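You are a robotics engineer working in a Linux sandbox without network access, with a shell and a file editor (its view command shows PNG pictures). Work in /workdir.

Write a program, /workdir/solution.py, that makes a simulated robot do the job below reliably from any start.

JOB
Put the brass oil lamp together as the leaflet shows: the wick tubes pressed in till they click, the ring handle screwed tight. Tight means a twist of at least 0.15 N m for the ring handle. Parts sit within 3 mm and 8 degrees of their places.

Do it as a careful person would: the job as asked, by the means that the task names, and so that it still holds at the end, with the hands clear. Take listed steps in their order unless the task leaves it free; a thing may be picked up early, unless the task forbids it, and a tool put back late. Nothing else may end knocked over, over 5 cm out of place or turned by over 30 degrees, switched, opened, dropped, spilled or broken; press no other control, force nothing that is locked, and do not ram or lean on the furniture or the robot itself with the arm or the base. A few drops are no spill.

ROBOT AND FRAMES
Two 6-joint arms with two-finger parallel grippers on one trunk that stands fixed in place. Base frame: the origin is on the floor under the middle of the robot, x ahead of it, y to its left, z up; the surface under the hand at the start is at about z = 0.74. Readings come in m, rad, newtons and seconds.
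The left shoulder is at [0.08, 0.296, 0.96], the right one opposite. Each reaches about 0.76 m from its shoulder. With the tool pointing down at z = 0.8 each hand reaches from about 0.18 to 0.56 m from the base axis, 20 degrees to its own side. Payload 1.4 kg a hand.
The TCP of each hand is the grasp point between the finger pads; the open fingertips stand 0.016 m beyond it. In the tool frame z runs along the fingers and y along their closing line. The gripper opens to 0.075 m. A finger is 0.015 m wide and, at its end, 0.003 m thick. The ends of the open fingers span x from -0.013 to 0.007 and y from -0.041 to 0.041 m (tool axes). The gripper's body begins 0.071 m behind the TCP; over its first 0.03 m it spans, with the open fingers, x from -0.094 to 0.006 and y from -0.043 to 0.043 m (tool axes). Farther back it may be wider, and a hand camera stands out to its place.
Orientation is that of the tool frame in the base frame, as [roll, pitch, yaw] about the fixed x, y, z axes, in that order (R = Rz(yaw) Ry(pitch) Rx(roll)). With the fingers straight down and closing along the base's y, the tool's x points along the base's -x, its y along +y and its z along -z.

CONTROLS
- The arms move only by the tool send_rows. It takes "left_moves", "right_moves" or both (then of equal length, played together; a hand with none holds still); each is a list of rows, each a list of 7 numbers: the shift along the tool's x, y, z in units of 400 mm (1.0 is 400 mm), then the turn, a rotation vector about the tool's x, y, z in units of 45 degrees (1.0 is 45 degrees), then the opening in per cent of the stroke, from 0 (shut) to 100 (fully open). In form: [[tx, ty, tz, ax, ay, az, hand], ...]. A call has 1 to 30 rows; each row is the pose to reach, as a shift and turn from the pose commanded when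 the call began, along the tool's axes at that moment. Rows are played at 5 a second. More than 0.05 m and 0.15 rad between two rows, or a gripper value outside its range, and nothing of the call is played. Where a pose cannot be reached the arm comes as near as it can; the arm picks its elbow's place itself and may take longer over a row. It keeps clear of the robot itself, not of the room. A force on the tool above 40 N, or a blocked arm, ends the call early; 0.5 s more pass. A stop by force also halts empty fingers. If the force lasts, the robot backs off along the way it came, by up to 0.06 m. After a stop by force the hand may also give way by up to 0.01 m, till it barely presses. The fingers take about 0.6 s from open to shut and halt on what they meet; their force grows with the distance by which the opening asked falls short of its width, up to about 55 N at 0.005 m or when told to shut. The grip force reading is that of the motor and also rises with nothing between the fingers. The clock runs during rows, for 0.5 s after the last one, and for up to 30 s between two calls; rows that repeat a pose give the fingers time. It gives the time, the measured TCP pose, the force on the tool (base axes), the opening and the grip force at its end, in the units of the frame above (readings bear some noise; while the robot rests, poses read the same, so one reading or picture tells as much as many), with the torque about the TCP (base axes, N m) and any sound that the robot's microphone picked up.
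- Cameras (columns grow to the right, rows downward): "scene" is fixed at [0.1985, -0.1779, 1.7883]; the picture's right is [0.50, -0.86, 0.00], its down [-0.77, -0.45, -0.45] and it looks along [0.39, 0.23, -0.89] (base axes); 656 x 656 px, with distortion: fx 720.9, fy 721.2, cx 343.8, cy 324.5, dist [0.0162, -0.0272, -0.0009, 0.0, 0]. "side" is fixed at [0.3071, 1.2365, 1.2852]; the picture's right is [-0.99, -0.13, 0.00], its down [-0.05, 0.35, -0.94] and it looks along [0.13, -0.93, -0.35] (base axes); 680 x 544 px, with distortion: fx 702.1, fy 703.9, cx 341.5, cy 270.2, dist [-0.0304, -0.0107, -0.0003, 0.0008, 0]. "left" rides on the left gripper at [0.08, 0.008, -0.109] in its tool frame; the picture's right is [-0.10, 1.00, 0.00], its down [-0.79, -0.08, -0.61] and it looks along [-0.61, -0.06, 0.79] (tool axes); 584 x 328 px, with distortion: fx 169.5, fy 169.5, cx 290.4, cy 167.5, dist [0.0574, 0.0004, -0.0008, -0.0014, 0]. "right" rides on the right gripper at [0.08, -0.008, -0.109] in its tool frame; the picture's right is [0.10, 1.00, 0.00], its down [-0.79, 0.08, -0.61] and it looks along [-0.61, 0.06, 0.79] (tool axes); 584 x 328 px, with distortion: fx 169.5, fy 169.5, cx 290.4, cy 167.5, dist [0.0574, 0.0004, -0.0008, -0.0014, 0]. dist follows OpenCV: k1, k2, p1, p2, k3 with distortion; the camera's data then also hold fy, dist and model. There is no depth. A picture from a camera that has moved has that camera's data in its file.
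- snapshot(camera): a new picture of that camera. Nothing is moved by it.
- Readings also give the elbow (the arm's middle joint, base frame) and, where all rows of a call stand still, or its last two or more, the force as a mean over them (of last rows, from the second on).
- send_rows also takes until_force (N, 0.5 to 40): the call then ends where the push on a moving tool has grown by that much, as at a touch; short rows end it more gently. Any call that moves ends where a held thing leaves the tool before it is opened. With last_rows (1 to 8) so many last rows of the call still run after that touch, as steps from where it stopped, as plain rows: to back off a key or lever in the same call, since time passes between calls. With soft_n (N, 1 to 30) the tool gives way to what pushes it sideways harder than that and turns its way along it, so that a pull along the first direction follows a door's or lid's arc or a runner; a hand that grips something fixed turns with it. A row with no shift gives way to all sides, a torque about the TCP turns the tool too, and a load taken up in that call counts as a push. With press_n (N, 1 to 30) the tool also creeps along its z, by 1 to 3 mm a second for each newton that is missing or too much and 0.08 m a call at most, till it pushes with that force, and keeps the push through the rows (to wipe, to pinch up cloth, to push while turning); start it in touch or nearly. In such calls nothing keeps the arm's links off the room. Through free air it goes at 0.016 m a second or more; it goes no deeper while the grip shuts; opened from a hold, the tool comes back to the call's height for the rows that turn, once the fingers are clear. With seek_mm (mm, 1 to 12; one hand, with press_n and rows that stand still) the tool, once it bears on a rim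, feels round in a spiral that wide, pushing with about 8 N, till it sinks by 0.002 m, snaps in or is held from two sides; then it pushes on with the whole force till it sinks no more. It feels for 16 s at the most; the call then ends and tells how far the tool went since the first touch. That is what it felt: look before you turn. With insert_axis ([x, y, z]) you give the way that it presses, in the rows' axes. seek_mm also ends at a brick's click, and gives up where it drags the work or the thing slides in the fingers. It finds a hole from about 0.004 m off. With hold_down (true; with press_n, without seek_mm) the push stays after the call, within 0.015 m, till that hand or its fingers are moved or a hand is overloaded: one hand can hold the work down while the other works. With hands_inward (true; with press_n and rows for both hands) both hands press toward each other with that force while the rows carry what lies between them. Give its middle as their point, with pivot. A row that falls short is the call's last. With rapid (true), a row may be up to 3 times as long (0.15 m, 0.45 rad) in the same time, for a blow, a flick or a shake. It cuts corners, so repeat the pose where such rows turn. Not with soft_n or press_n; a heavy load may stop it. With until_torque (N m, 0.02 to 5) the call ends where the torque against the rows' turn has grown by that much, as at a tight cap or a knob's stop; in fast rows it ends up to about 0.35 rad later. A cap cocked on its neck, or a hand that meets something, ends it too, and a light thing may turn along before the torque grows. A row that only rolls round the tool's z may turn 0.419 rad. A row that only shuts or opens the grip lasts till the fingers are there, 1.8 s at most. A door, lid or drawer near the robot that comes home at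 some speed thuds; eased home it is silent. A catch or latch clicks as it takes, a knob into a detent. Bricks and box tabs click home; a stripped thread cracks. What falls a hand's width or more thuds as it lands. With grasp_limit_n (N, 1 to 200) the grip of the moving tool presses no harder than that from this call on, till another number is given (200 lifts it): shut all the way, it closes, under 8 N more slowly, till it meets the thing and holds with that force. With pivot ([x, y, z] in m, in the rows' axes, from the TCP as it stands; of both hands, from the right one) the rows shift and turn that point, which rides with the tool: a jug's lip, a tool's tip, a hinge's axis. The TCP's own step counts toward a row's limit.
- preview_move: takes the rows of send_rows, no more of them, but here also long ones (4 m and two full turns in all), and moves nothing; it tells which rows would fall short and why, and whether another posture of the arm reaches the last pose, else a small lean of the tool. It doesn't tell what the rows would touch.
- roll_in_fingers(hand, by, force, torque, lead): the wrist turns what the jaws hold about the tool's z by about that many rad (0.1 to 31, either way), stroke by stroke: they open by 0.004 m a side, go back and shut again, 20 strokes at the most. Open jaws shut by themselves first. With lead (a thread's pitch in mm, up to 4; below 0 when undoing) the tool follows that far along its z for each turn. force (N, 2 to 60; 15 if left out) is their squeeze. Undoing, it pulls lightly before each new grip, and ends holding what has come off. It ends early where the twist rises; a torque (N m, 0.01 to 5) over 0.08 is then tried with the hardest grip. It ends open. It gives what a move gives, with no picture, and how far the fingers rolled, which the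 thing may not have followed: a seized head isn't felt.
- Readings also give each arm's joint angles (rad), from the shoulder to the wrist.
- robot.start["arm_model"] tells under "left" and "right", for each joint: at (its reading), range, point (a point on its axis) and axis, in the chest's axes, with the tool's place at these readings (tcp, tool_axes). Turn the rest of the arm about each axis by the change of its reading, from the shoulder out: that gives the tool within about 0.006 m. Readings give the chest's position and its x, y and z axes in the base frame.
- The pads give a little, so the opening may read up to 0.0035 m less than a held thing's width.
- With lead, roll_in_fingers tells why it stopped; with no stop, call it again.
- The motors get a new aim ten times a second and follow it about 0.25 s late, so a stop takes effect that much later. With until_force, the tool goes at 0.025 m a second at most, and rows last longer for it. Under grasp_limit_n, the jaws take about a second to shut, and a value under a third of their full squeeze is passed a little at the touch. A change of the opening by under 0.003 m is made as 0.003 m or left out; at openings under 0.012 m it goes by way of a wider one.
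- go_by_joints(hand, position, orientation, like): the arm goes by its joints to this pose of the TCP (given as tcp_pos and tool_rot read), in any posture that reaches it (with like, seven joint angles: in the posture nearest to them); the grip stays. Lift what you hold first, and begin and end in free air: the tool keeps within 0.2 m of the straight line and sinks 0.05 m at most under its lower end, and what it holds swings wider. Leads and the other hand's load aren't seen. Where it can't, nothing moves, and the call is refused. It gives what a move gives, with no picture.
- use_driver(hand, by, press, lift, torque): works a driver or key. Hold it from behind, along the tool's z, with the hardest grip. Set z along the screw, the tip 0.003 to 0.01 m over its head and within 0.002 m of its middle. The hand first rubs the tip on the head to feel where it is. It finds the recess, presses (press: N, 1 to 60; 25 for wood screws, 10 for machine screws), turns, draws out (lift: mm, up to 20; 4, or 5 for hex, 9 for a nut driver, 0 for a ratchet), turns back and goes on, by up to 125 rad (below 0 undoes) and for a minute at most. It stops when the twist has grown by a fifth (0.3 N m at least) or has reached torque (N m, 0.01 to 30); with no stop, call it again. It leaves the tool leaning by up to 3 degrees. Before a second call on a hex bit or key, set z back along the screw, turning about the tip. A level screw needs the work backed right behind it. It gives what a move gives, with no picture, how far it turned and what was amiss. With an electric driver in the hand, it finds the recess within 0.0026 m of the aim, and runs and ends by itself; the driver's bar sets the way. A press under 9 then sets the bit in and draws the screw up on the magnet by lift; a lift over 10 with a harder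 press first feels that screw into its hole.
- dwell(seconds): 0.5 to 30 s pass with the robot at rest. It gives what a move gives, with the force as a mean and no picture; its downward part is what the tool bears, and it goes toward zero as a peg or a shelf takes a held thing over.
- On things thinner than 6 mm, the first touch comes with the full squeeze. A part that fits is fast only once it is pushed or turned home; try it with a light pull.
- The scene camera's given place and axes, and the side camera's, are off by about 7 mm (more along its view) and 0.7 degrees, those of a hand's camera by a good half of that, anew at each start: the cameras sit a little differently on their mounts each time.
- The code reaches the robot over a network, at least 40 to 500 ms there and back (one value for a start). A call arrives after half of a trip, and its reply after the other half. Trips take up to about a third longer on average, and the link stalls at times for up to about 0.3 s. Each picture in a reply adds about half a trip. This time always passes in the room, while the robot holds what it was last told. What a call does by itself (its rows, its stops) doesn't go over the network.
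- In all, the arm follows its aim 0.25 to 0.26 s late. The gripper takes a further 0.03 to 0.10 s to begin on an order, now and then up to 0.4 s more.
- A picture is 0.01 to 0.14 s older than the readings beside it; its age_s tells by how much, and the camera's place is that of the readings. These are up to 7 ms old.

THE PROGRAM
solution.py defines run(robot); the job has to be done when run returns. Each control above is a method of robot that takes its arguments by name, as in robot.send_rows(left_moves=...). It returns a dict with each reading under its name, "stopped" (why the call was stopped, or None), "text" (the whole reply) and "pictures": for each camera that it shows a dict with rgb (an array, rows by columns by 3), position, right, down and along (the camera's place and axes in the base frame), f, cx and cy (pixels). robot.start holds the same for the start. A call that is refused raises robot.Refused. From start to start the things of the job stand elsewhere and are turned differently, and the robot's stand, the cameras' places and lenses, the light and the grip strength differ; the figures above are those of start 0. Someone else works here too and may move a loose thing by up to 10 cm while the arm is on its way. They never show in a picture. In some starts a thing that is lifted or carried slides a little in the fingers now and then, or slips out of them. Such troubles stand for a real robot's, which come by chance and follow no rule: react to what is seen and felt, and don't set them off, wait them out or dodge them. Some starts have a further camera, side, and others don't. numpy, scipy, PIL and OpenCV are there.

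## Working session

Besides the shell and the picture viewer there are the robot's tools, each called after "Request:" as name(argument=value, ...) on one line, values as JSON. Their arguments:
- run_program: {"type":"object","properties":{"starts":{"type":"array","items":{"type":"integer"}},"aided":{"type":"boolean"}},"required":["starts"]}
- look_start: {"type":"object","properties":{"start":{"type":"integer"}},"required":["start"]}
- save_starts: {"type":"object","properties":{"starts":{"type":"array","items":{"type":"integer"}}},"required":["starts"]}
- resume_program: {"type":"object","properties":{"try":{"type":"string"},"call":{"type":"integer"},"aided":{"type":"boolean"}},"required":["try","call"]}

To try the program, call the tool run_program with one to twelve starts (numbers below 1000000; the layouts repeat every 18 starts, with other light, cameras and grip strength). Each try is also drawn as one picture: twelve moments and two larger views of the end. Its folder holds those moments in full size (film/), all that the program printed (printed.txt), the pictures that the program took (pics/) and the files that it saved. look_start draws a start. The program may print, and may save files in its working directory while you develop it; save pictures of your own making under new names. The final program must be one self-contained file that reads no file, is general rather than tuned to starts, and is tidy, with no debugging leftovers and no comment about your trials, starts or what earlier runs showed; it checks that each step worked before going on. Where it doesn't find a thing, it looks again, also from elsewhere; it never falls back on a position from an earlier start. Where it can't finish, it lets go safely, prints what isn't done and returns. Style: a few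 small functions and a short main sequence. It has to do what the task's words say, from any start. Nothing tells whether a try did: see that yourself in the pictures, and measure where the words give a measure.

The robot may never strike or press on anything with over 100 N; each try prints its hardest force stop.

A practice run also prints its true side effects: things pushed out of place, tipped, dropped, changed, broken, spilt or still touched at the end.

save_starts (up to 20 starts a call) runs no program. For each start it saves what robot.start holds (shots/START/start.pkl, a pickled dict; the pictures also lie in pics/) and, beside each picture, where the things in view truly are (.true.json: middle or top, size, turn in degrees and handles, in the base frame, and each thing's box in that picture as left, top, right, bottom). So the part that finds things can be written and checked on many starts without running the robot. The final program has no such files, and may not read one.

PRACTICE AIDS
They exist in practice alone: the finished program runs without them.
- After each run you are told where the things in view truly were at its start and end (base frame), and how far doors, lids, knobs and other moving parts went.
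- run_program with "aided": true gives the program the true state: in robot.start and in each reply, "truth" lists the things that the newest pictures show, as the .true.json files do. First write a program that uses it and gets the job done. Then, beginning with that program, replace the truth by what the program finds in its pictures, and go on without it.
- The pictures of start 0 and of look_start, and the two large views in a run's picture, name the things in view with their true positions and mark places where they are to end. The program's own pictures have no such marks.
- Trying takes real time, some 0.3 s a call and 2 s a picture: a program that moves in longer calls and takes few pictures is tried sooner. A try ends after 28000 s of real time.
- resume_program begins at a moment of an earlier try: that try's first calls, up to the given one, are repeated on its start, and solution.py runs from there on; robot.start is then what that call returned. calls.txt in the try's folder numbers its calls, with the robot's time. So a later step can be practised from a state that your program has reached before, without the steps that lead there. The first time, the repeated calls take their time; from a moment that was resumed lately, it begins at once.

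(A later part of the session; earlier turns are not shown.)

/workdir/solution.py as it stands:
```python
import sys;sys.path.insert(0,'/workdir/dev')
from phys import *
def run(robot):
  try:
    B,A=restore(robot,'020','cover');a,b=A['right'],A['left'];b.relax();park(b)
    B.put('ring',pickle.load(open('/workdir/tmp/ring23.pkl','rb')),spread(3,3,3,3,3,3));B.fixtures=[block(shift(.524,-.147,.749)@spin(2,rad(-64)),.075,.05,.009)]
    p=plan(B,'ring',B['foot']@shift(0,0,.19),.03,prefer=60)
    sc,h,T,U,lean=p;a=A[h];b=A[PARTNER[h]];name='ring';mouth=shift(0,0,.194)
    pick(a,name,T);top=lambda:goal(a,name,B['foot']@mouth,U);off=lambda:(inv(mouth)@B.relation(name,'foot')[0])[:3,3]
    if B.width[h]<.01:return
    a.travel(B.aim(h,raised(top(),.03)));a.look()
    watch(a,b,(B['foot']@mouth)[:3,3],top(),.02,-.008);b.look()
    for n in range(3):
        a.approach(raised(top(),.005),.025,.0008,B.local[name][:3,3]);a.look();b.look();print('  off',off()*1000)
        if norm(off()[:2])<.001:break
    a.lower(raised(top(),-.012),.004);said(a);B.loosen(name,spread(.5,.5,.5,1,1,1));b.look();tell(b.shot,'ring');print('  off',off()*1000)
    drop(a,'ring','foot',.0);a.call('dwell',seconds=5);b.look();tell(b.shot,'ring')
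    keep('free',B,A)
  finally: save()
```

```bash
cd /workdir; wc -l src/*.py dev/*.py solution.py
```

```text
   123 src/0_geometry.py
   143 src/1_shapes.py
   171 src/2_vision.py
   195 src/3_filter.py
   135 src/5_arm.py
    69 src/6_plan.py
    10 dev/calls.py
    37 dev/dbg.py
    38 dev/harness.py
   113 dev/kin.py
   834 dev/lamp.py
     2 dev/mk.py
    10 dev/mont.py
    61 dev/phys.py
    24 dev/shapes.py
    97 dev/vis.py
    19 solution.py
  2081 total
```

```bash
cd /workdir; cat src/0_geometry.py src/1_shapes.py
```

```text
"""Put the brass oil lamp together: foot, stem, font, three wick tubes, cover, ring handle.

Outlines of the parts and fingers are matched to the pictures, and a Kalman filter turns the matches
into the places of the parts and the errors of the arms and cameras. Lengths are in metres and
angles in radians, except in the shape tables, which are in millimetres.
"""
import cv2
import numpy as np
from scipy.spatial.transform import Rotation

TABLE = 0.74
SIDE = {"left": 1, "right": -1}
PARTNER = {"left": "right", "right": "left"}
RNG = np.random.default_rng(0)
inv, norm, rad = np.linalg.inv, np.linalg.norm, np.radians


class Trouble(Exception):
    """A step did not work."""


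# ---------------------------------------------------------------- poses and arm kinematics

def shift(x, y, z):
    xyz = np.stack(np.broadcast_arrays(x, y, z), -1)
    T = np.tile(np.eye(4), xyz.shape[:-1] + (1, 1))
    T[..., :3, 3] = xyz
    return T


def spin(axis, angle):
    T = np.tile(np.eye(4), np.shape(angle) + (1, 1))
    i, j = (axis + 1) % 3, (axis + 2) % 3
    T[..., i, i] = T[..., j, j] = np.cos(angle)
    T[..., j, i], T[..., i, j] = np.sin(angle), -np.sin(angle)
    return T


def pose(R, position):
    T = shift(*position)
    T[:3, :3] = Rotation.from_matrix(R).as_matrix()
    return T


def motion(x):
    """The pose for a shift x[:3] and a rotation vector x[3:]."""
    T = shift(*x[:3])
    T[:3, :3] = cv2.Rodrigues(np.array(x[3:], float))[0]
    return T


def gap(A, B):
    """Shift and rotation vector from A to B, in A's axes."""
    D = inv(A) @ B
    return np.r_[D[:3, 3], Rotation.from_matrix(D[:3, :3]).as_rotvec()]


def apply(T, X):
    return X @ np.swapaxes(T[..., :3, :3], -1, -2) + T[..., None, :3, 3]


def adjoint(T):
    A = np.kron(np.eye(2), T[:3, :3])
    A[:3, 3:] = np.cross(T[:3, 3], T[:3, :3].T).T
    return A


DOWN = np.diag([-1.0, 1, -1, 1])
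FLANGE = DOWN @ shift(0.044, 0, 0.1663)
AXES = (2, 1, 1, 1, 0, 2)
LINKS = (np.eye(4), shift(0.02, 0, 0), shift(0, 0, 0.264) @ spin(1, -np.pi / 2),
         shift(0.245, 0, 0.06) @ spin(1, -np.pi / 2), shift(0, 0, -0.074), np.eye(4))
LOWEST = np.array([-1.9, -1.536, 0.4, -1.536, -1.536, -2.059])
HIGHEST = np.array([1.9, 2.059, 3.054, 1.536, 1.536, 2.059])


def mount(hand):
    return shift(0.06, 0.3 * SIDE[hand], 0.96)


def chain(base, q):
    """The frames of the six joints and of the tool."""
    frames = [base]
    for k in range(6):
        frames.append(frames[-1] @ LINKS[k] @ spin(AXES[k], q[..., k]))
    return frames[1:] + [frames[-1] @ FLANGE]


def solve(base, T):
    """Joint angles for tool poses; NaN where the arm is too short."""
    W = inv(base) @ T @ inv(FLANGE)
    yaw = np.arctan2(W[..., 1, 3], W[..., 0, 3])
    M = spin(2, -yaw) @ W
    pitch = np.arctan2(M[..., 0, 2], M[..., 2, 2])
    x, z = M[..., 0, 3] - 0.02 + 0.074 * np.sin(pitch), M[..., 2, 3] + 0.074 * np.cos(pitch)
    upper, fore = 0.264, np.hypot(0.245, 0.06)
    with np.errstate(invalid="ignore"):
        bend = np.arccos((x * x + z * z - upper ** 2 - fore ** 2) / (2 * upper * fore))
    shoulder = np.arctan2(x, z) - np.arctan2(fore * np.sin(bend), upper + fore * np.cos(bend))
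    elbow = bend + np.arctan2(0.06, 0.245)
    return np.stack([yaw, shoulder, elbow, pitch + np.pi - shoulder - elbow,
                     -np.arcsin(np.clip(M[..., 1, 2], -1, 1)), np.arctan2(M[..., 1, 0], M[..., 1, 1])], -1)


def leeway(q):
    """How far the joints are from their limits."""
    return np.nan_to_num(np.minimum(q - LOWEST, HIGHEST - q).min(-1), nan=-1)


def torque(F, mass, centre):
    """The torque of a weight about each joint of the frames F."""
    return np.stack([(np.cross(centre - f[..., :3, 3], [0, 0, -9.81 * mass]) * f[..., :3, axis]).sum(-1)
                     for f, axis in zip(F, AXES)], -1)


def weight_torques(q, load):
    """The torques of the hand's own weight and of a load (mass, place in the tool's axes)."""
    F = chain(np.eye(4), q)
    own = torque(F, 0.9, F[4][..., :3, 3] + 0.05 * F[6][..., :3, 2])
    own[..., :4] += torque(F, 0.45, (F[3][..., :3, 3] + F[4][..., :3, 3]) / 2)[..., :4]
    return own, torque(F, load[0], apply(F[6], load[1][None])[..., 0, :])


# ---------------------------------------------------------------- shapes

BRASS, WHITE, DARK = range(3)


def lathe(profile, n=36):
    p = np.array(profile, float)
    p = np.vstack([p[:1]] + [np.linspace(a, b, int(abs(b[1] - a[1]) / 25) + 2)[1:] for a, b in zip(p, p[1:])])
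    r, z = p.T[:, :, None] / 1000
    t = np.arange(n) * 2 * np.pi / n
    return np.stack([r * np.cos(t), r * np.sin(t), z + 0 * t], -1)


def pipe(path, radius, n=16):
    """A round bar along a path in the x-z plane."""
    x, z = np.array(path, float).T[:, :, None] / 1000
    slope = np.arctan2(np.gradient(z, axis=0), np.gradient(x, axis=0))
    t = np.arange(n) * 2 * np.pi / n
    a, b = radius / 1000 * np.cos(t), radius / 1000 * np.sin(t)
    return np.stack([x + a * np.sin(slope), b + 0 * x, z - a * np.cos(slope)], -1)


def block(T, hx, hy, hz, radius=0.0):
    """A solid for collision checks: a box with rounded upright edges, so also a cylinder."""
    return T, np.array([hx, hy, hz, radius])


def drum(radius, bottom, top, T=np.eye(4)):
    return block(T @ shift(0, 0, (bottom + top) / 2000), 0, 0, (top - bottom) / 2000, radius / 1000)


def distance(X, T, size):
    a = abs((X - T[:3, 3]) @ T[:3, :3]) - size[:3]
    out = np.maximum(a, 0)
    side = np.hypot(out[..., 0], out[..., 1]) + np.minimum(np.maximum(a[..., 0], a[..., 1]), 0) - size[3]
    return np.hypot(np.maximum(side, 0), out[..., 2]) + np.minimum(np.maximum(side, a[..., 2]), 0)


class Shape:
    """A mesh made of stacks of rings, and the solids that enclose it."""

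    def __init__(self, grids, solids=(), stuff=None):
        self.solids, self.points = solids, np.vstack([g.reshape(-1, 3) for g in grids])
        edges, faces, normals, centres, kinds, self.bands = [], [], [], [], [], []
        first_point = first_face = 0
        for g, kind in zip(grids, stuff or [BRASS] * len(grids)):
            (m, n), h = g.shape[:2], np.roll(g, -1, 1)
            v, f = first_point + np.arange(m * n).reshape(m, n), first_face + np.arange(m * n - n).reshape(-1, n)
            normals.append(np.cross(h[:-1] - g[1:], h[1:] - g[:-1]).reshape(-1, 3))
            centres.append((g[1:] + g[:-1] + h[1:] + h[:-1]).reshape(-1, 3) / 4)
            edges += [np.c_[v[:-1].ravel(), v[1:].ravel()], np.c_[v[1:-1].ravel(), np.roll(v, -1, 1)[1:-1].ravel()]]
            faces += [np.c_[f.ravel(), np.roll(f, 1, 1).ravel()], np.c_[f[:-1].ravel(), f[1:].ravel()]]
            kinds.append(np.full(len(edges[-1]) + len(edges[-2]), kind))
            self.bands += [v[i:i + 2].ravel() for i in range(m - 1)]
            first_point, first_face = first_point + m * n, first_face + m * n - n
        self.edges, self.faces, self.kinds = np.vstack(edges), np.vstack(faces), np.concatenate(kinds)
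        self.normals = np.vstack(normals) / (norm(np.vstack(normals), axis=1)[:, None] + 1e-15)
        self.offsets = (self.normals * np.vstack(centres)).sum(1)
        self.middle = (self.points.min(0) + self.points.max(0)) / 2
        self.radius = norm(self.points - self.middle, axis=1).max()


def font_shape():
    grids = [lathe([(0, 0), (16.6, 0), (16.5, 2.6), (24.5, 10.8), (30.8, 18.9), (34.1, 27.5), (33.4, 34.5),
                    (31.1, 38.7), (24.6, 42.4), (23, 45.2), (23, 56), (0, 56)])]
    solids = [drum(34, 12, 35), drum(30, 5, 39), drum(23, 0, 56)]
    for socket in SOCKETS:
        turn = socket @ inv(SOCKETS[0])
        grids += [apply(socket, lathe([(0, -26), (3.9, -25.9), (9, -19.5), (9.4, 0), (0, 0)], 24)),
                  apply(turn, pipe([(26, 28.8), (32, 25.5), (38, 22.8), (44, 22), (50, 23.2), (56, 24.9)], 5.2))]
        solids += [drum(9.5, -26, 0, socket), block(turn @ shift(0.045, 0, 0.024), 0.015, 0.005, 0.007)]
    return Shape(grids, solids)


def slab(T, hx, hy, hz, stuff, others=()):
    sides = np.linspace([(1, -1), (1, 1), (-1, 1), (-1, -1)], [(1, 1), (-1, 1), (-1, -1), (1, -1)], 6, False, axis=1)
    grid = [np.pad(sides.reshape(-1, 2) * [k * hx, k * hy], ((0, 0), (0, 1)), constant_values=z)
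            for k, z in ((0, -hz), (1, -hz), (1, hz), (0, hz))]
    return Shape([apply(T, np.array(grid))], [block(T, hx, hy, hz), *others], [stuff])


def finger_shape(width):
    grids = []
    for side in (1, -1):
        g = np.array([[(front, 0, z), (front, thick, z), (back, thick / 2, z), (back, 0, z)]
                      for z, front, back, thick in FINGER]) / 1000 + [0, width / 2, 0]
        g = np.r_[[0 * g[0] + g[0].mean(0)], g, [0 * g[0] + g[-1].mean(0)]]
        grids.append((g * [1, side, 1])[:, ::side])
    body = [[(-44 + 51 * k * x, 55 * k * y, z) for x, y in ((1, -1), (1, 1), (-1, 1), (-1, -1))]
            for k, z in ((0, -100), (1, -100), (1, -53), (0, -53))]
    return Shape(grids + [np.array(body) / 1000], stuff=[DARK] * 3)


def hand_balls(width):
    """Spheres (x, y, z, radius) that fill the gripper and its camera, in the tool's axes."""
    balls = [(x, side * (width * 500 + thick / 2), z, thick / 2) for z, front, back, thick in FINGER
             for x in np.linspace(front - thick / 2, back + thick / 2, 4) for side in (1, -1)]
    balls += [(x, y, z, 14) for x in (-5, -31, -57, -83) for y in (-36, -12, 12, 36) for z in (-68, -90)]
    balls += [(-44, 0, -120, 36), (-44, 0, -160, 38), (-5, 0, -117, 14), (20, 0, -117, 12), (42, 0, -117, 12),
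              (62, 0, -117, 12), (85, 0, -115, 22)]
    return np.array(balls) / 1000


def arm_balls(frames, balls):
    """Centres and radii of spheres round the tool and the arm, for the frames of its joints."""
    elbow, wrist = frames[2][..., None, :3, 3], frames[3][..., None, :3, 3]
    links = [apply(frames[4], np.array([[0.035, 0, 0], [0.07, 0, 0]])),
             elbow + (wrist - elbow) * np.linspace(0, 1, 7)[:, None]]
    return np.concatenate([apply(frames[6], balls[:, :3])] + links, -2), np.r_[balls[:, 3], [0.04] * 9]


FINGER = [(-58, 7, -94, 24), (-46, 7, -62, 20.8), (-34, 7, -40.3, 15.9), (-20, 7, -31.5, 9.9), (-8, 7, -23.8, 6),
          (0, 7, -19, 4.7), (8, 7, -12.2, 3.2), (14, 7, -6.8, 2.1), (16, 4.2, -4.6, 1.5)]  # z, front, back, thickness
PLATFORM = block(shift(0, 0, 0.76), 0.15, 0.45, 0.1)
UPPER_ARM = block(shift(0, 0, 0.1), 0, 0, 0.19, 0.055)
SOCKETS = spin(2, rad([0, 120, 240])) @ shift(0.0603, 0, 0.046)
FACE = spin(0, rad(-30)) @ shift(0, 0, 0.153)  # of the leaflet, from the middle of its front edge
HALF_STEM = [(0, 0), (15, 0), (15, 8), (10.9, 10.6), (10.3, 16), (13.4, 24.7), (15.2, 31.5)]
LOOP = [(21.2 * np.sin(t), 40.5 - 21.1 * np.cos(t)) for t in np.linspace(0, 2 * np.pi, 41)]
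WICK = [lathe([(0, 27), (3.2, 27), (3.2, 36), (2, 38), (0, 38)], 16)]
SHAPES = {
    "foot": Shape([lathe([(0, 0), (57, 0), (57, 4.8), (56.6, 8.4), (47.3, 12.2), (34.6, 16.4), (21.4, 22.2),
                          (14.7, 28.4), (16.6, 31.5), (17, 34.8), (3.9, 35), (3.9, 192), (3, 194), (0, 194)], 60)],
                  [drum(57, 0, 14), drum(36, 0, 24), drum(17, 0, 35), drum(4, 0, 194)]),
    "stem": Shape([lathe(HALF_STEM + [(r, 70 - z) for r, z in HALF_STEM[::-1]])], [drum(15.5, 0, 70)]),
    "font": font_shape(),
    "tube": Shape([lathe([(0, 0), (4.6, 0), (5.1, 10.3), (8.85, 10.3), (8.85, 22.4), (4.3, 27.7), (0, 27.7)], 24)]
                  + WICK,
                  [drum(5, 0, 38), drum(9, 11, 26)], [BRASS, WHITE]),
    "cover": Shape([lathe([(0, 0), (24.6, 0), (24.6, 8.7), (22.7, 12.7), (19.4, 15.6), (11.5, 18.8), (8.8, 21.2),
                           (8.8, 25), (0, 25)])], [drum(25, 0, 15), drum(12, 0, 25)]),
    "ring": Shape([lathe([(0, 0), (11, 0), (10.8, 14), (6, 20.4), (0, 20.4)], 24), pipe(LOOP, 3.9)],
                  [drum(11, 0, 18), drum(26, -4.5, 4.5, shift(0, 0, 0.0405) @ spin(0, np.pi / 2))]),
    "board": slab(shift(0, 0, 0.009), 0.075, 0.05, 0.009, BRASS),
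    "leaflet": slab(FACE, 0.21, 0.003, 0.153, WHITE,
                    [block(FACE, 0.22, 0.012, 0.16), block(shift(0, 0.1, 0), 0.215, 0.1, 0.006)]),
}


def shape_of(name):
    return SHAPES[name.split()[0]]
```

```bash
cd /workdir; cat src/2_vision.py
```

```text
# ---------------------------------------------------------------- matching outlines to a picture

class Picture:
    FINE = 3  # masks have this many cells for each pixel

    def __init__(self, data):
        self.data, rgb = data, data["rgb"].astype(np.float32)
        self.size = np.array(rgb.shape[1::-1])
        self.pose = pose(np.array([data["right"], data["down"], data["along"]]).T, data["position"])
        few = rgb[::3, ::3].reshape(-1, 3)
        level = few.mean(1)
        grey = (np.ptp(few, axis=1) < 0.3 * level + 4) & (level > 30) & (level < 240)
        cast = np.median(few[grey] / level[grey, None], 0) if grey.any() else np.ones(3, np.float32)
        self.rgb = np.where(rgb.min(2, keepdims=True) > 250, rgb, rgb / cast)
        r, g, b = cv2.split(cv2.GaussianBlur(self.rgb, (0, 0), 0.5))
        self.colour = (0.6 * r + 0.4 * g - b) / (np.minimum(r, 200) + 12)
        hue = np.clip(((g - b) / (abs(r - b) + 1) - 0.3) / 0.15, 0, 1) * np.clip((r - g + 14) / 8, 0, 1)
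        self.brass = np.clip((self.colour - 0.14) / 0.24, 0, 1) * np.maximum(hue, np.clip(self.colour * 10 - 5, 0, 1))
        self.light = (r + g + b) / 3
        self.layers = np.dstack([self.rgb @ np.float32([0.6, 0.4, -1]), self.rgb.mean(2), self.brass])

    def coarse(self, mask, margin=0):
        """A fine mask as one of pixels, grown by a margin."""
        share = cv2.resize(mask * 255, tuple(self.size), interpolation=cv2.INTER_AREA)
        return cv2.dilate(share, np.ones((2 * margin + 1,) * 2)) > 127

    def erase(self, where, brass=0):
        self.layers[..., 2] = self.brass = np.where(where, brass, self.brass).astype(np.float32)

    def discount(self, board):
        """Where the wooden board is, only what is yellower than its wood counts as brass."""
        inside = self.coarse(board)
        if inside.sum() > 50:
            wood = min(np.percentile(self.colour[inside], 40), 0.45)
            self.erase(self.coarse(board, 4), self.brass * np.clip((self.colour - wood - 0.04) / 0.12, 0, 1))

    def pixels(self, Y):
        """Where points given in the camera's axes show."""
        d = self.data
        x, y = (np.clip(Y[..., k] / np.maximum(Y[..., 2], 1e-3), -3, 3) for k in (0, 1))
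        r2 = np.minimum(x * x + y * y, (self.size[0] / d["f"]) ** 2 * 0.36)
        k1, k2, p1, p2 = d["dist"][:4]
        g = 1 + k1 * r2 + k2 * r2 * r2
        return np.stack([d["f"] * (x * g + 2 * p1 * x * y + p2 * (r2 + 2 * x * x)) + d["cx"],
                         d["fy"] * (y * g + p1 * (r2 + 2 * y * y) + 2 * p2 * x * y) + d["cy"]], -1)

    def flow(self, A, X):
        """How the pixels of a body's points move with each of its six small motions."""
        Y = apply(A, X)
        J = np.stack([(self.pixels(Y + 1e-5 * e) - self.pixels(Y)) * 1e5 for e in A[:3, :3].T], -1)
        return np.concatenate([J, np.cross(X[:, None], J)], -1)

    def blank(self):
        return np.zeros(self.size[::-1] * self.FINE, np.uint8)

    def draw(self, mask, shape, A):
        Y = apply(A, shape.points)
        U = np.round(((self.pixels(Y) + 0.5) * self.FINE - 0.5) * 8).astype(np.int32)
        for band in shape.bands:
            ahead = band[Y[band, 2] > 0.02]
            if len(ahead) > 2:
                cv2.fillConvexPoly(mask, cv2.convexHull(U[ahead]), 1, 8, 3)
        return mask

    def draw_balls(self, mask, Y, radii):
        t = np.arange(12) * np.pi / 6
        for centre, radius in zip(Y, radii):
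            if centre[2] > radius + 0.01:
                rim = centre + radius * np.c_[np.cos(t), np.sin(t), 0 * t] @ np.linalg.svd([centre])[2][::-1]
                cv2.fillConvexPoly(mask, (self.pixels(rim) * self.FINE).astype(np.int32), 1)

    def outline(self, shape, A, hidden):
        """Points of the shape's outline that `hidden` leaves free: place, pixel, normal, stuff."""
        facing = shape.normals @ inv(A)[:3, 3] - shape.offsets
        k = np.flatnonzero(facing[shape.faces[:, 0]] * facing[shape.faces[:, 1]] < 0)
        ends = apply(A, shape.points[shape.edges[k]])
        along = np.diff(self.pixels(ends), axis=1)[:, 0]
        count = (norm(along, axis=1) / 1.5 + k * 0.618 % 1).astype(int) * (ends[..., 2].min(1) > 0.05)
        i = np.repeat(np.arange(len(k)), count)
        t = ((np.arange(len(i)) - (np.cumsum(count) - count)[i] + 0.5) / count[i])[:, None]
        X = shape.points[shape.edges[k[i], 0]] * (1 - t) + shape.points[shape.edges[k[i], 1]] * t
        u, n = self.pixels(apply(A, X)), along[i, ::-1] * [1, -1] / norm(along[i], axis=1)[:, None]
        outward = self.pixels(apply(A, X + 1e-4 * shape.normals[shape.faces[k[i]]].sum(1))) - u
        n *= np.sign((outward * n).sum(1))[:, None]
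        free, own = ((u > 3) & (u < self.size - 4)).all(1), self.draw(self.blank(), shape, A)
        for mask, step in (own, 0.9), (own, 2.2), (hidden, -1), (hidden, 0.9), (hidden, 2.2):
            cell = np.clip(((u + n * step + 0.5) * self.FINE).astype(int), 0, self.size * self.FINE - 1)
            free &= mask[cell[:, 1], cell[:, 0]] == 0
        kinds = shape.kinds[k[i]]
        free &= (kinds == BRASS) | (kinds == DARK) & (X[:, 2] > np.where(X[:, 0] > 0, -0.045, -0.03))
        return X[free], u[free], n[free], kinds[free]

    def likeness(self, shape, A, hidden):
        """How much more brass there is within a shape than round it, and how light its white parts are."""
        own, seen = self.draw(self.blank(), shape, A), ~self.coarse(hidden)
        inside, around = self.coarse(own) & seen, self.coarse(own, 4) & ~self.coarse(own, 1) & seen
        if inside.sum() < max(20, 0.04 * own.sum()) or not around.any():
            return 0.0
        bonus = 0.0
        if WHITE in shape.kinds:
            inside &= ~self.coarse(self.draw(self.blank(), Shape(WICK), A))
            u = self.pixels(apply(A, np.array([[[0, 0, 0.032], [0, 0, 0.034]]])))
            bonus = np.clip(sample(self.light, u).max() / np.median(self.light[around]) - 1, 0, 0.4) / 2 - 0.15
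            bonus -= 0.2 * sample(self.brass, u).min()
        return self.brass[inside].sum() / (inside.sum() + 1) - self.brass[around].mean() + bonus

    def edges(self, u, n, kinds, reach):
        """How far out along each normal an edge of that stuff lies, and whether one was found."""
        s = np.arange(-reach - 2.5, reach + 2.6, 0.5)
        yellow, light, brass = np.moveaxis(sample(self.layers, u[:, None] + n[:, None] * s[:, None]), -1, 0)
        steps = np.stack([yellow[:, :-2] - yellow[:, 2:], 0.7 * (light[:, :-2] - light[:, 2:])], -1)
        kinds, s = kinds[:, None], s[5:-5]
        strength = np.hypot(np.maximum(steps[..., 0], 0) * (kinds != DARK), steps[..., 1])
        mid, fall = strength[:, 4:-4], steps[:, 4:-4, 1]
        inner, outer = np.maximum(brass[:, 1:-9], brass[:, 3:-7]), np.minimum(brass[:, 9:-1], brass[:, 10:])
        bright = (light[:, 3:-7] > 1.3 * light[:, 9:-1]) & (fall > 10)
        shiny = 0.5 * bright * (outer < 0.2) * (light[:, 3:-7] > 200)
        fitting = np.where(kinds == DARK, (fall < -2) * (inner < 0.5) * 50 / (light[:, 2:-8] + 20),
                           np.maximum(np.clip((inner - outer - 0.35) / 0.4, 0, 1), shiny))
        peak = (mid >= strength[:, 3:-5]) & (mid > strength[:, 5:-3]) & (mid > np.where(kinds == DARK, 2, 4))
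        score = peak * fitting * mid ** 0.3 * np.exp(-0.5 * (s / reach) ** 2)
        best, rows = score.argmax(1), np.arange(len(u))
        near = steps[rows[:, None], best[:, None] + np.arange(1, 8)]
        weight = (near * near[:, 3:4]).sum(2)
        weight = np.maximum(weight - 0.35 * weight[:, 3:4], 0)
        return s[best] + weight @ np.arange(-1.5, 2, 0.5) / (weight.sum(1) + 1e-9), score[rows, best] > 0

    def search(self, u, n, J):
        """Random search for the deviation (in standard units) that lays an outline round brass."""
        mean, spread = np.zeros(6), np.eye(6) * 1.7
        for tries in (3000, 800, 600, 600, 400, 400, 400):
            x = RNG.multivariate_normal(mean, spread, tries)
            blur = float(np.clip(np.sqrt(np.einsum("pam,mn,pan->p", J, spread, J).mean()) / 6, 0.6, 3))
            brass, U = cv2.GaussianBlur(self.brass, (0, 0), blur), u + np.tensordot(x, J, (1, 2))
            score = (sample(brass, U - n * (blur + 0.7)) - sample(brass, U + n * (blur + 0.7))).mean(1)
            top = x[np.argsort(0.004 * (x * x).sum(1) - score)[:30]]
            mean = top[:10].mean(0)
            spread = (top - mean).T @ (top - mean) / 26 + 0.14 * spread
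        return mean

    def match(self, shape, A, L, hidden):
        """Fit a shape expected at A @ motion(L @ z), z being standard normal. Returns z, the information
        about it, the share of the outline that lies on edges and the number of its points in view."""
        z, bias, information, share = np.zeros(6), 0.0, np.zeros((6, 6)), 0.0
        for reach in (None, 3, 2, 1.5, 1.5):
            B = A @ motion(L @ z)
            X, u, n, kinds = self.outline(shape, B, hidden)
            if len(u) < 14:
                return z, 0 * information, 0.0, 0
            J = self.flow(B, X) @ L
            if reach is None:
                some = RNG.permutation(np.flatnonzero(kinds == BRASS))[:120]
                if len(some) > 8 and np.sqrt((J ** 2).sum((1, 2)).mean()) > 1.2:
                    z = self.search(u[some], n[some], J[some])
                continue
            d, found = self.edges(u, n, kinds, reach)
            H, step = np.c_[np.einsum("pa,pam->pm", n, J), np.full(len(u), 0.15)], np.zeros(7)
            for _ in range(5):
                miss = d - 0.15 * bias - H @ step
                w = found / (1 + (miss / (0.3 * reach)) ** 2) / (0.35 + len(u) / 300)
                S = H.T @ (H * w[:, None])
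                step = np.linalg.solve(S + np.eye(7), H.T @ (w * (d - 0.15 * bias)) - np.r_[z, bias])
            z, bias, share = z + step[:6], bias + step[6], (found & (abs(miss) < 0.8)).mean()
            information = S[:6, :6] - np.outer(S[6, :6], S[6, :6]) / (S[6, 6] + 1)
        return z, information, share, len(u)


def sample(image, U):
    return cv2.remap(image, U.astype(np.float32), None, cv2.INTER_LINEAR, borderMode=cv2.BORDER_REPLICATE)
```

```bash
cd /workdir; cat src/3_filter.py src/5_arm.py
```

```text
# ---------------------------------------------------------------- what is where

def spread(*deviations):
    """A square root of the covariance for shifts in millimetres and turns in degrees."""
    return np.diag(np.r_[np.array(deviations[:3]) / 1000, rad(deviations[3:])])


def root(covariance):
    values, vectors = np.linalg.eigh(covariance)
    return vectors * np.sqrt(np.maximum(values, 1e-14))


class Belief:
    """A Kalman filter over a tree of frames (arm bases, tools, cameras, parts) and the joints' errors."""
    WOBBLE = spread(0.7, 0.7, 0.7, 0.15, 0.15, 0.15)

    def __init__(self, readings):
        self.trace = []#DEV
        self.parent, self.local, self.slots, self.P = {}, {}, {}, np.zeros((0, 0))
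        self.joints, self.read, self.width, self.errors, self.parts = {}, {}, {}, {}, []
        self.fixtures, self.given, self.load = [], {}, {hand: (0.0, np.zeros(3)) for hand in SIDE}
        for hand, side in SIDE.items():
            self.put(hand + " base", mount(hand), spread(9, 6, 5, 0.5, 0.5, 0.5))
            self.put(hand, np.eye(4), self.WOBBLE, hand + " arm")
            self.errors |= {hand + " offset": np.zeros(6), hand + " sag": np.array([0, 0, 0, 0.012, 0.019, 0])}
            self.reset(hand + " offset", np.diag([12, 15, 15, 45, 25, 35]) / 1000)
            self.reset(hand + " sag", np.diag([0, 2, 3, 8, 8, 8]) / 1000)
            self.follow(hand, readings)
            self.given[hand] = inv(self.read[hand]) @ Picture(readings["pictures"][hand]).pose
            self.put(hand + " camera", self.given[hand], spread(2.5, 2.5, 4.5, 0.3, 0.3, 0.3), hand)
        self.put("scene camera", Picture(readings["pictures"]["scene"]).pose, spread(5, 5, 10, 0.5, 0.5, 0.5))

    def reset(self, name, L):
        if name not in self.slots:
            self.slots[name] = slice(len(self.P), len(self.P) + 6)
            self.P = np.pad(self.P, (0, 6))
        self.P[self.slots[name]] = self.P[:, self.slots[name]] = 0
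        self.loosen(name, L)

    def loosen(self, name, L):
        self.P[self.slots[name], self.slots[name]] += L @ L.T

    def put(self, name, T, L, parent=None):
        self.parent[name], self.local[name] = parent, T
        self.reset(name, L)

    def follow(self, hand, readings):
        """Take in an arm's readings; what was learnt about its wobble fades as its posture changes."""
        a, side = readings[hand + "_joint angles"], SIDE[hand]
        q = np.array([-side * a[0], a[1], a[3], a[4], side * (a[5] - np.pi / 2), side * a[6]])
        keep = np.exp(-norm(q - self.joints.get(hand, q)) / 0.8)
        self.joints[hand], self.width[hand] = q, readings[hand + "_grip_width"]
        self.read[hand] = pose(Rotation.from_euler("xyz", readings[hand + "_tool_rot"]).as_matrix(),
                               readings[hand + "_tcp_pos"])
        self.local[hand] = motion(keep * gap(np.eye(4), self.local[hand]))
        self.P[self.slots[hand]] *= keep
        self.P[:, self.slots[hand]] *= keep
        self.loosen(hand, np.sqrt(1 - keep ** 2) * self.WOBBLE)

    def bent(self, hand, q):
        return self.errors[hand + " offset"] + self.errors[hand + " sag"] * sum(weight_torques(q, self.load[hand]))

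    def frames(self, hand, q):
        """Where the links truly are when the joints read q."""
        return chain(self.local[hand + " base"], q + self.bent(hand, q))

    def aim(self, hand, T):
        """What the joints read when the tool truly is at T."""
        q = solve(self.local[hand + " base"], T @ inv(self.local[hand]))
        return q - self.bent(hand, q)

    def locate(self, name):
        """A frame's pose, and its motion in the room for each unit of the filter's state."""
        if name is None:
            return np.eye(4), np.zeros((6, len(self.P)))
        if name.endswith(" arm"):
            hand = name.split()[0]
            q, G = self.joints[hand], self.locate(hand + " base")[1]
            F = self.frames(hand, q)
            axes = np.stack([adjoint(f)[:, 3 + k] for f, k in zip(F, AXES)], 1)
            G[:, self.slots[hand + " offset"]] = axes
            G[:, self.slots[hand + " sag"]] = axes * sum(weight_torques(q, self.load[hand]))
            return F[6] @ inv(chain(mount(hand), q)[6]) @ self.read[hand], G
        T, G = self.locate(self.parent[name])
        T = T @ self.local[name]
        G[:, self.slots[name]] += adjoint(T)
        return T, G

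    def __getitem__(self, name):
        return self.locate(name)[0]

    def relation(self, name, other):
        """A frame's pose in another one, and how the state moves it along its own axes."""
        (T, G), (U, H) = self.locate(name), self.locate(other)
        return inv(U) @ T, adjoint(inv(T)) @ (G - H)

    def attach(self, name, parent):
        """From now on the part moves with that frame."""
        F = np.eye(len(self.P))
        self.local[name], F[self.slots[name]] = self.relation(name, parent)
        self.parent[name], self.P = parent, F @ self.P @ F.T

    def correct(self, H, miss):
        """Take in that H @ state equals `miss`, with noise of size one."""
        gain = self.P @ H.T @ inv(H @ self.P @ H.T + np.eye(len(H)))
        self.P -= gain @ H @ self.P
        self.P = (self.P + self.P.T) / 2
        for name, slot in self.slots.items():
            if name in self.errors:
                self.errors[name] = self.errors[name] + gain[slot] @ miss
            else:
                self.local[name] = self.local[name] @ motion(gain[slot] @ miss)

    def constrain(self, name, other, point, direction, distance, tolerance):
        """Take in how far a point of a part lies along a direction of another frame."""
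        A, H = self.relation(name, other)
        d = A[:3, :3].T @ direction
        miss = distance - (A[:3, :3] @ point + A[:3, 3]) @ direction
        self.correct(np.r_[d, np.cross(point, d)][None] @ H / tolerance, np.array([miss / tolerance]))

    def observe(self, name, shape, camera, picture, hidden):
        """Match one thing in a picture: True if it is there, False if it is not, None if one can't tell."""
        A, H = self.relation(name, camera)
        centred = adjoint(shift(*shape.middle))
        slack = centred @ spread(*np.full(3, 0.08 + 0.6 * norm(A[:3, 3])), 0.1, 0.1, 0.1)
        L = root(H @ self.P @ H.T + slack @ slack.T)
        z, information, share, count = picture.match(shape, A, L, hidden)
        self.trace.append((name, count, share, norm(z)))#DEV
        if share < 0.55 or norm(z) > 6:
            return False if count > 30 else None
        W = root(information)
        miss = np.linalg.lstsq(W, z + information @ z, rcond=1e-6)[0]
        W = W.T @ inv(L)
        whiten = inv(np.linalg.cholesky(np.eye(6) + W @ slack @ slack.T @ W.T))
        self.correct(whiten @ W @ H, whiten @ miss)
        return True

    def cover(self, camera, picture, shapes, but):
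        """A mask of what the arms and the other things cover in a picture."""
        mask, view = picture.blank(), inv(self[camera + " camera"])
        for name in shapes:
            if name != but:
                picture.draw(mask, shapes[name], view @ self[name])
        for hand in SIDE:
            if hand != camera:
                centres, radii = arm_balls(self.frames(hand, self.joints[hand]), hand_balls(0)[-7:])
                picture.draw_balls(mask, apply(view, centres), radii + 0.005)
        return mask

    def take_in(self, camera, picture):
        """Match the fingers and then the parts, those that look largest first. Returns the verdicts."""
        eye, verdicts = camera + " camera", {}
        if camera in SIDE:
            self.read[camera] = picture.pose @ inv(self.given[camera])
        shapes = {name: shape_of(name) for name in self.parts} | {hand: finger_shape(self.width[hand]) for hand in SIDE}
        places = {name: apply(self.relation(name, eye)[0], shapes[name].middle[None])[0] for name in self.parts}
        order = sorted(self.parts, key=lambda name: norm(places[name]) / shapes[name].radius)
        if camera in SIDE and not any(self.parent[name] == camera for name in self.parts):
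            self.observe(camera, shapes[camera], eye, picture, self.cover(camera, picture, shapes, camera))
        for name in order:
            if places[name][2] > 0.3 * norm(places[name]):
                verdicts[name] = self.observe(name, shapes[name], eye, picture,
                                              self.cover(camera, picture, shapes, name))
        return verdicts

    def held(self, hand):
        return next((name for name in self.parts if self.parent[name] == hand), None)

    def solids(self, but=()):
        return self.fixtures + [(self[name] @ T, size) for name in self.parts if name not in but
                                and self.parent[name] not in SIDE for T, size in shape_of(name).solids]

    def balls(self, hand, width, load):
        balls, name = hand_balls(width), self.held(hand)
        balls[:, 3] += 0.04 * np.maximum(norm(balls[:, [0, 2]], axis=1) - 0.02, 0)
        points = apply(self.local[name], shape_of(name).points[::11]) if load and name else np.zeros((0, 3))
        return np.r_[np.pad(points, ((0, 0), (0, 1))), balls]

    def clearance(self, hand, q, width, solids, load=False, partner=None):
        """The least gap between the arm (with its load) and the room, for each posture."""
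        frames = self.frames(hand, q)
        centres, radii = arm_balls(frames, self.balls(hand, width, load))
        own = centres[..., :-7, :] @ frames[1][..., :3, :3] + inv(frames[1])[..., None, :3, 3]
        least = np.minimum((centres[..., 2] - TABLE - radii).min(-1),
                           (distance(own, *UPPER_ARM) - radii[:-7]).min(-1))
        for T, size in solids + [PLATFORM]:
            least = np.minimum(least, (distance(centres, T, size) - radii).min(-1))
        other = PARTNER[hand]
        for posture in [self.joints[other]] if partner is None else partner:
            others, sizes = arm_balls(self.frames(other, posture), self.balls(other, self.width[other], True))
            squares = (centres ** 2).sum(-1)[..., None] + (others ** 2).sum(-1) - 2 * centres @ others.T
            least = np.minimum(least, (np.sqrt(abs(squares)) - radii[:, None] - sizes).min((-1, -2)))
        return least


# ---------------------------------------------------------------- moving and looking

def raised(T, height):
    return shift(0, 0, height) @ T


def between(q0, q1, step):
    return np.linspace(q0, q1, int(abs(q1 - q0).max() / step) + 2)[1:]


class Arm:
    STIFFNESS = np.array([80, 80, 80, 10, 10, 10])  # N m for each radian that a joint trails its command
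    SLACK = np.array([5, 13, 7, 7, 7, 7]) / 1000  # how far friction lets each joint trail its command

    def __init__(self, robot, belief, hand):
        self.robot, self.belief, self.hand = robot, belief, hand
        self.sent, self.opening, self.trim = belief.read[hand], 100, np.zeros(6)

    @property
    def joints(self):
        return solve(mount(self.hand), self.belief.read[self.hand])

    def call(self, control, **arguments):
        self.reply = getattr(self.robot, control)(**arguments)
        for hand in SIDE:
            self.belief.follow(hand, self.reply)
        return self.reply

    def look(self, camera=None):
        camera = camera or self.hand
        self.shot = self.robot.snapshot(camera=camera)
        return self.belief.take_in(camera, Picture(self.shot["pictures"][camera]))

    def command(self, postures):
        """The joint commands that hold these postures under the present load."""
        postures = np.array(postures)
        return postures - weight_torques(postures, self.belief.load[self.hand])[1] / self.STIFFNESS

    def goto(self, q):
        """Set the command outright."""
        T = chain(mount(self.hand), q)[6]
        try:
            done = not self.call("go_by_joints", hand=self.hand, position=T[:3, 3].tolist(),
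                                 orientation=Rotation.from_matrix(T[:3, :3]).as_euler("xyz").tolist())["stopped"]
        except self.robot.Refused:
            done = False
        self.sent = T if done else self.belief.read[self.hand]
        return done

    def relax(self):
        """Command the posture that the arm has, so that it pushes on nothing."""
        self.goto(self.command(self.joints))

    def play(self, poses, **options):
        """Send the tool through poses as the motors count them. Returns False if it was stopped."""
        for first in range(0, len(poses), 30):
            rows = [[*(gap(self.sent, T) / np.repeat([0.4, np.pi / 4], 3)).tolist(), self.opening]
                    for T in poses[first:first + 30]]
            reply = self.call("send_rows", **{self.hand + "_moves": rows}, **options)
            if reply["stopped"] or "out of reach" in reply["text"]:
                self.relax()
                return False
            self.sent = poses[first:first + 30][-1]
        return True

    def follow(self, postures, step=0.04, **options):
        """Go through postures in straight lines of the joints, at most `step` metres to a row."""
        way, heavy = [solve(mount(self.hand), self.sent)], self.belief.load[self.hand][0] > 0.7
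        for q in self.command(postures):
            fine = chain(mount(self.hand), np.linspace(way[-1], q, 9))[6]
            moves = norm([gap(A, B).reshape(2, 3) for A, B in zip(fine, fine[1:])], axis=2) * [1, 1 / 3]
            way += list(np.linspace(way[-1], q, int(8 * moves.max() / (0.06 if heavy else step)) + 2)[1:])
        if heavy:  # rows count the sag under a heavy load as a blocked arm
            return all(self.goto(q) for q in way[1:])
        return self.play(chain(mount(self.hand), np.array(way[1:]))[6], **options)

    def grip(self, width, **options):
        self.opening = float(np.clip(width / 0.075 * 100, 0, 100))
        self.play([self.sent] * 3, **options)

    def travel(self, goal):
        """Move to a posture along a way that is clear of everything."""
        belief, start = self.belief, self.joints
        solids, width = belief.solids(), max(belief.width[self.hand], self.opening * 0.00075)
        ends = belief.clearance(self.hand, np.array([start, goal]), width, solids, True)
        for scatter in np.r_[0, np.repeat([0.25, 0.5, 0.8], 60)]:
            stops = np.linspace(start, goal, 4)
            stops[1:3] += scatter * (RNG.normal(size=6) + 0.6 * RNG.normal(size=(2, 6))) * [0.6, 0.7, 0.7, 1, 0.7, 0.6]
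            stops[1:3] = np.clip(stops[1:3], LOWEST + 0.05, HIGHEST - 0.05)
            way = np.vstack([between(a, b, 0.03) for a, b in zip(stops, stops[1:])])
            need = np.minimum(0.025, np.minimum(ends[0] - 0.002 + 0.04 * norm(way - start, axis=1),
                                                ends[1] - 0.002 + 0.04 * norm(way - goal, axis=1)))
            if (all((belief.clearance(self.hand, way[k::4], width, solids, True) > need[k::4]).all()
                    for k in range(min(4, len(way))))):
                if self.follow(stops[1:]):
                    return
                raise Trouble("the arm met something on its way")
        raise Trouble("no clear way for the arm")

    def column(self, T, top, bottom=0.0):
        """Postures for an upright line over a pose."""
        q = self.belief.aim(self.hand, raised(T, np.linspace(top, bottom, int(abs(top - bottom) / 0.012) + 2)))
        if leeway(q).min() < 0:
            raise Trouble("the arm does not reach")
        return q

    def approach(self, T, height, tolerance, point=np.zeros(3)):
        """Come down on a pose from that height, again and again till `point` of the tool is near enough.
        Each joint starts from beyond its slack, so that it ends the same way each time."""
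        for attempt in range(5):
            way = self.column(T, height)
            heading = np.where(way[-1] > way[0], 1, -1)
            lead = heading * np.clip(3 * self.SLACK - abs(way[-1] - way[0]), 0, 1)
            back = list(way[::-3] + self.trim) if attempt else []
            way = way + self.trim + heading * self.SLACK
            if not self.follow(back + [way[0] - lead - heading * self.SLACK] * 2 + list(way)):
                raise Trouble("the hand met something")
            self.trim += 0.85 * (self.belief.aim(self.hand, T) - self.joints)
            miss = (apply(self.belief[self.hand], point[None]) - apply(T, point[None]))[0]
            print("   miss", (miss * 1000).round(1), (self.trim * 1000).round(0), file=open("pics.txt", "a"))#DEV
            if norm(miss[:2]) < tolerance * (1 + attempt / 4) and abs(miss[2]) < 0.0025:
                break
        return miss

    def lower(self, T, step=0.01, **options):
        """Move the tool along an upright line to T."""
        way = self.column(T, self.belief[self.hand][2, 3] - T[2, 3])
        slack = self.SLACK * np.clip((way[-1] - way[0]) / self.SLACK, -1, 1)
        return self.follow(way[1:] + self.trim + slack, step, **options)

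    def slide(self, rise, step=0.012, **options):
        """Move the command straight up or down."""
        return self.play(list(raised(self.sent, np.linspace(0, rise, int(abs(rise) / step) + 2)[1:])), **options)
```

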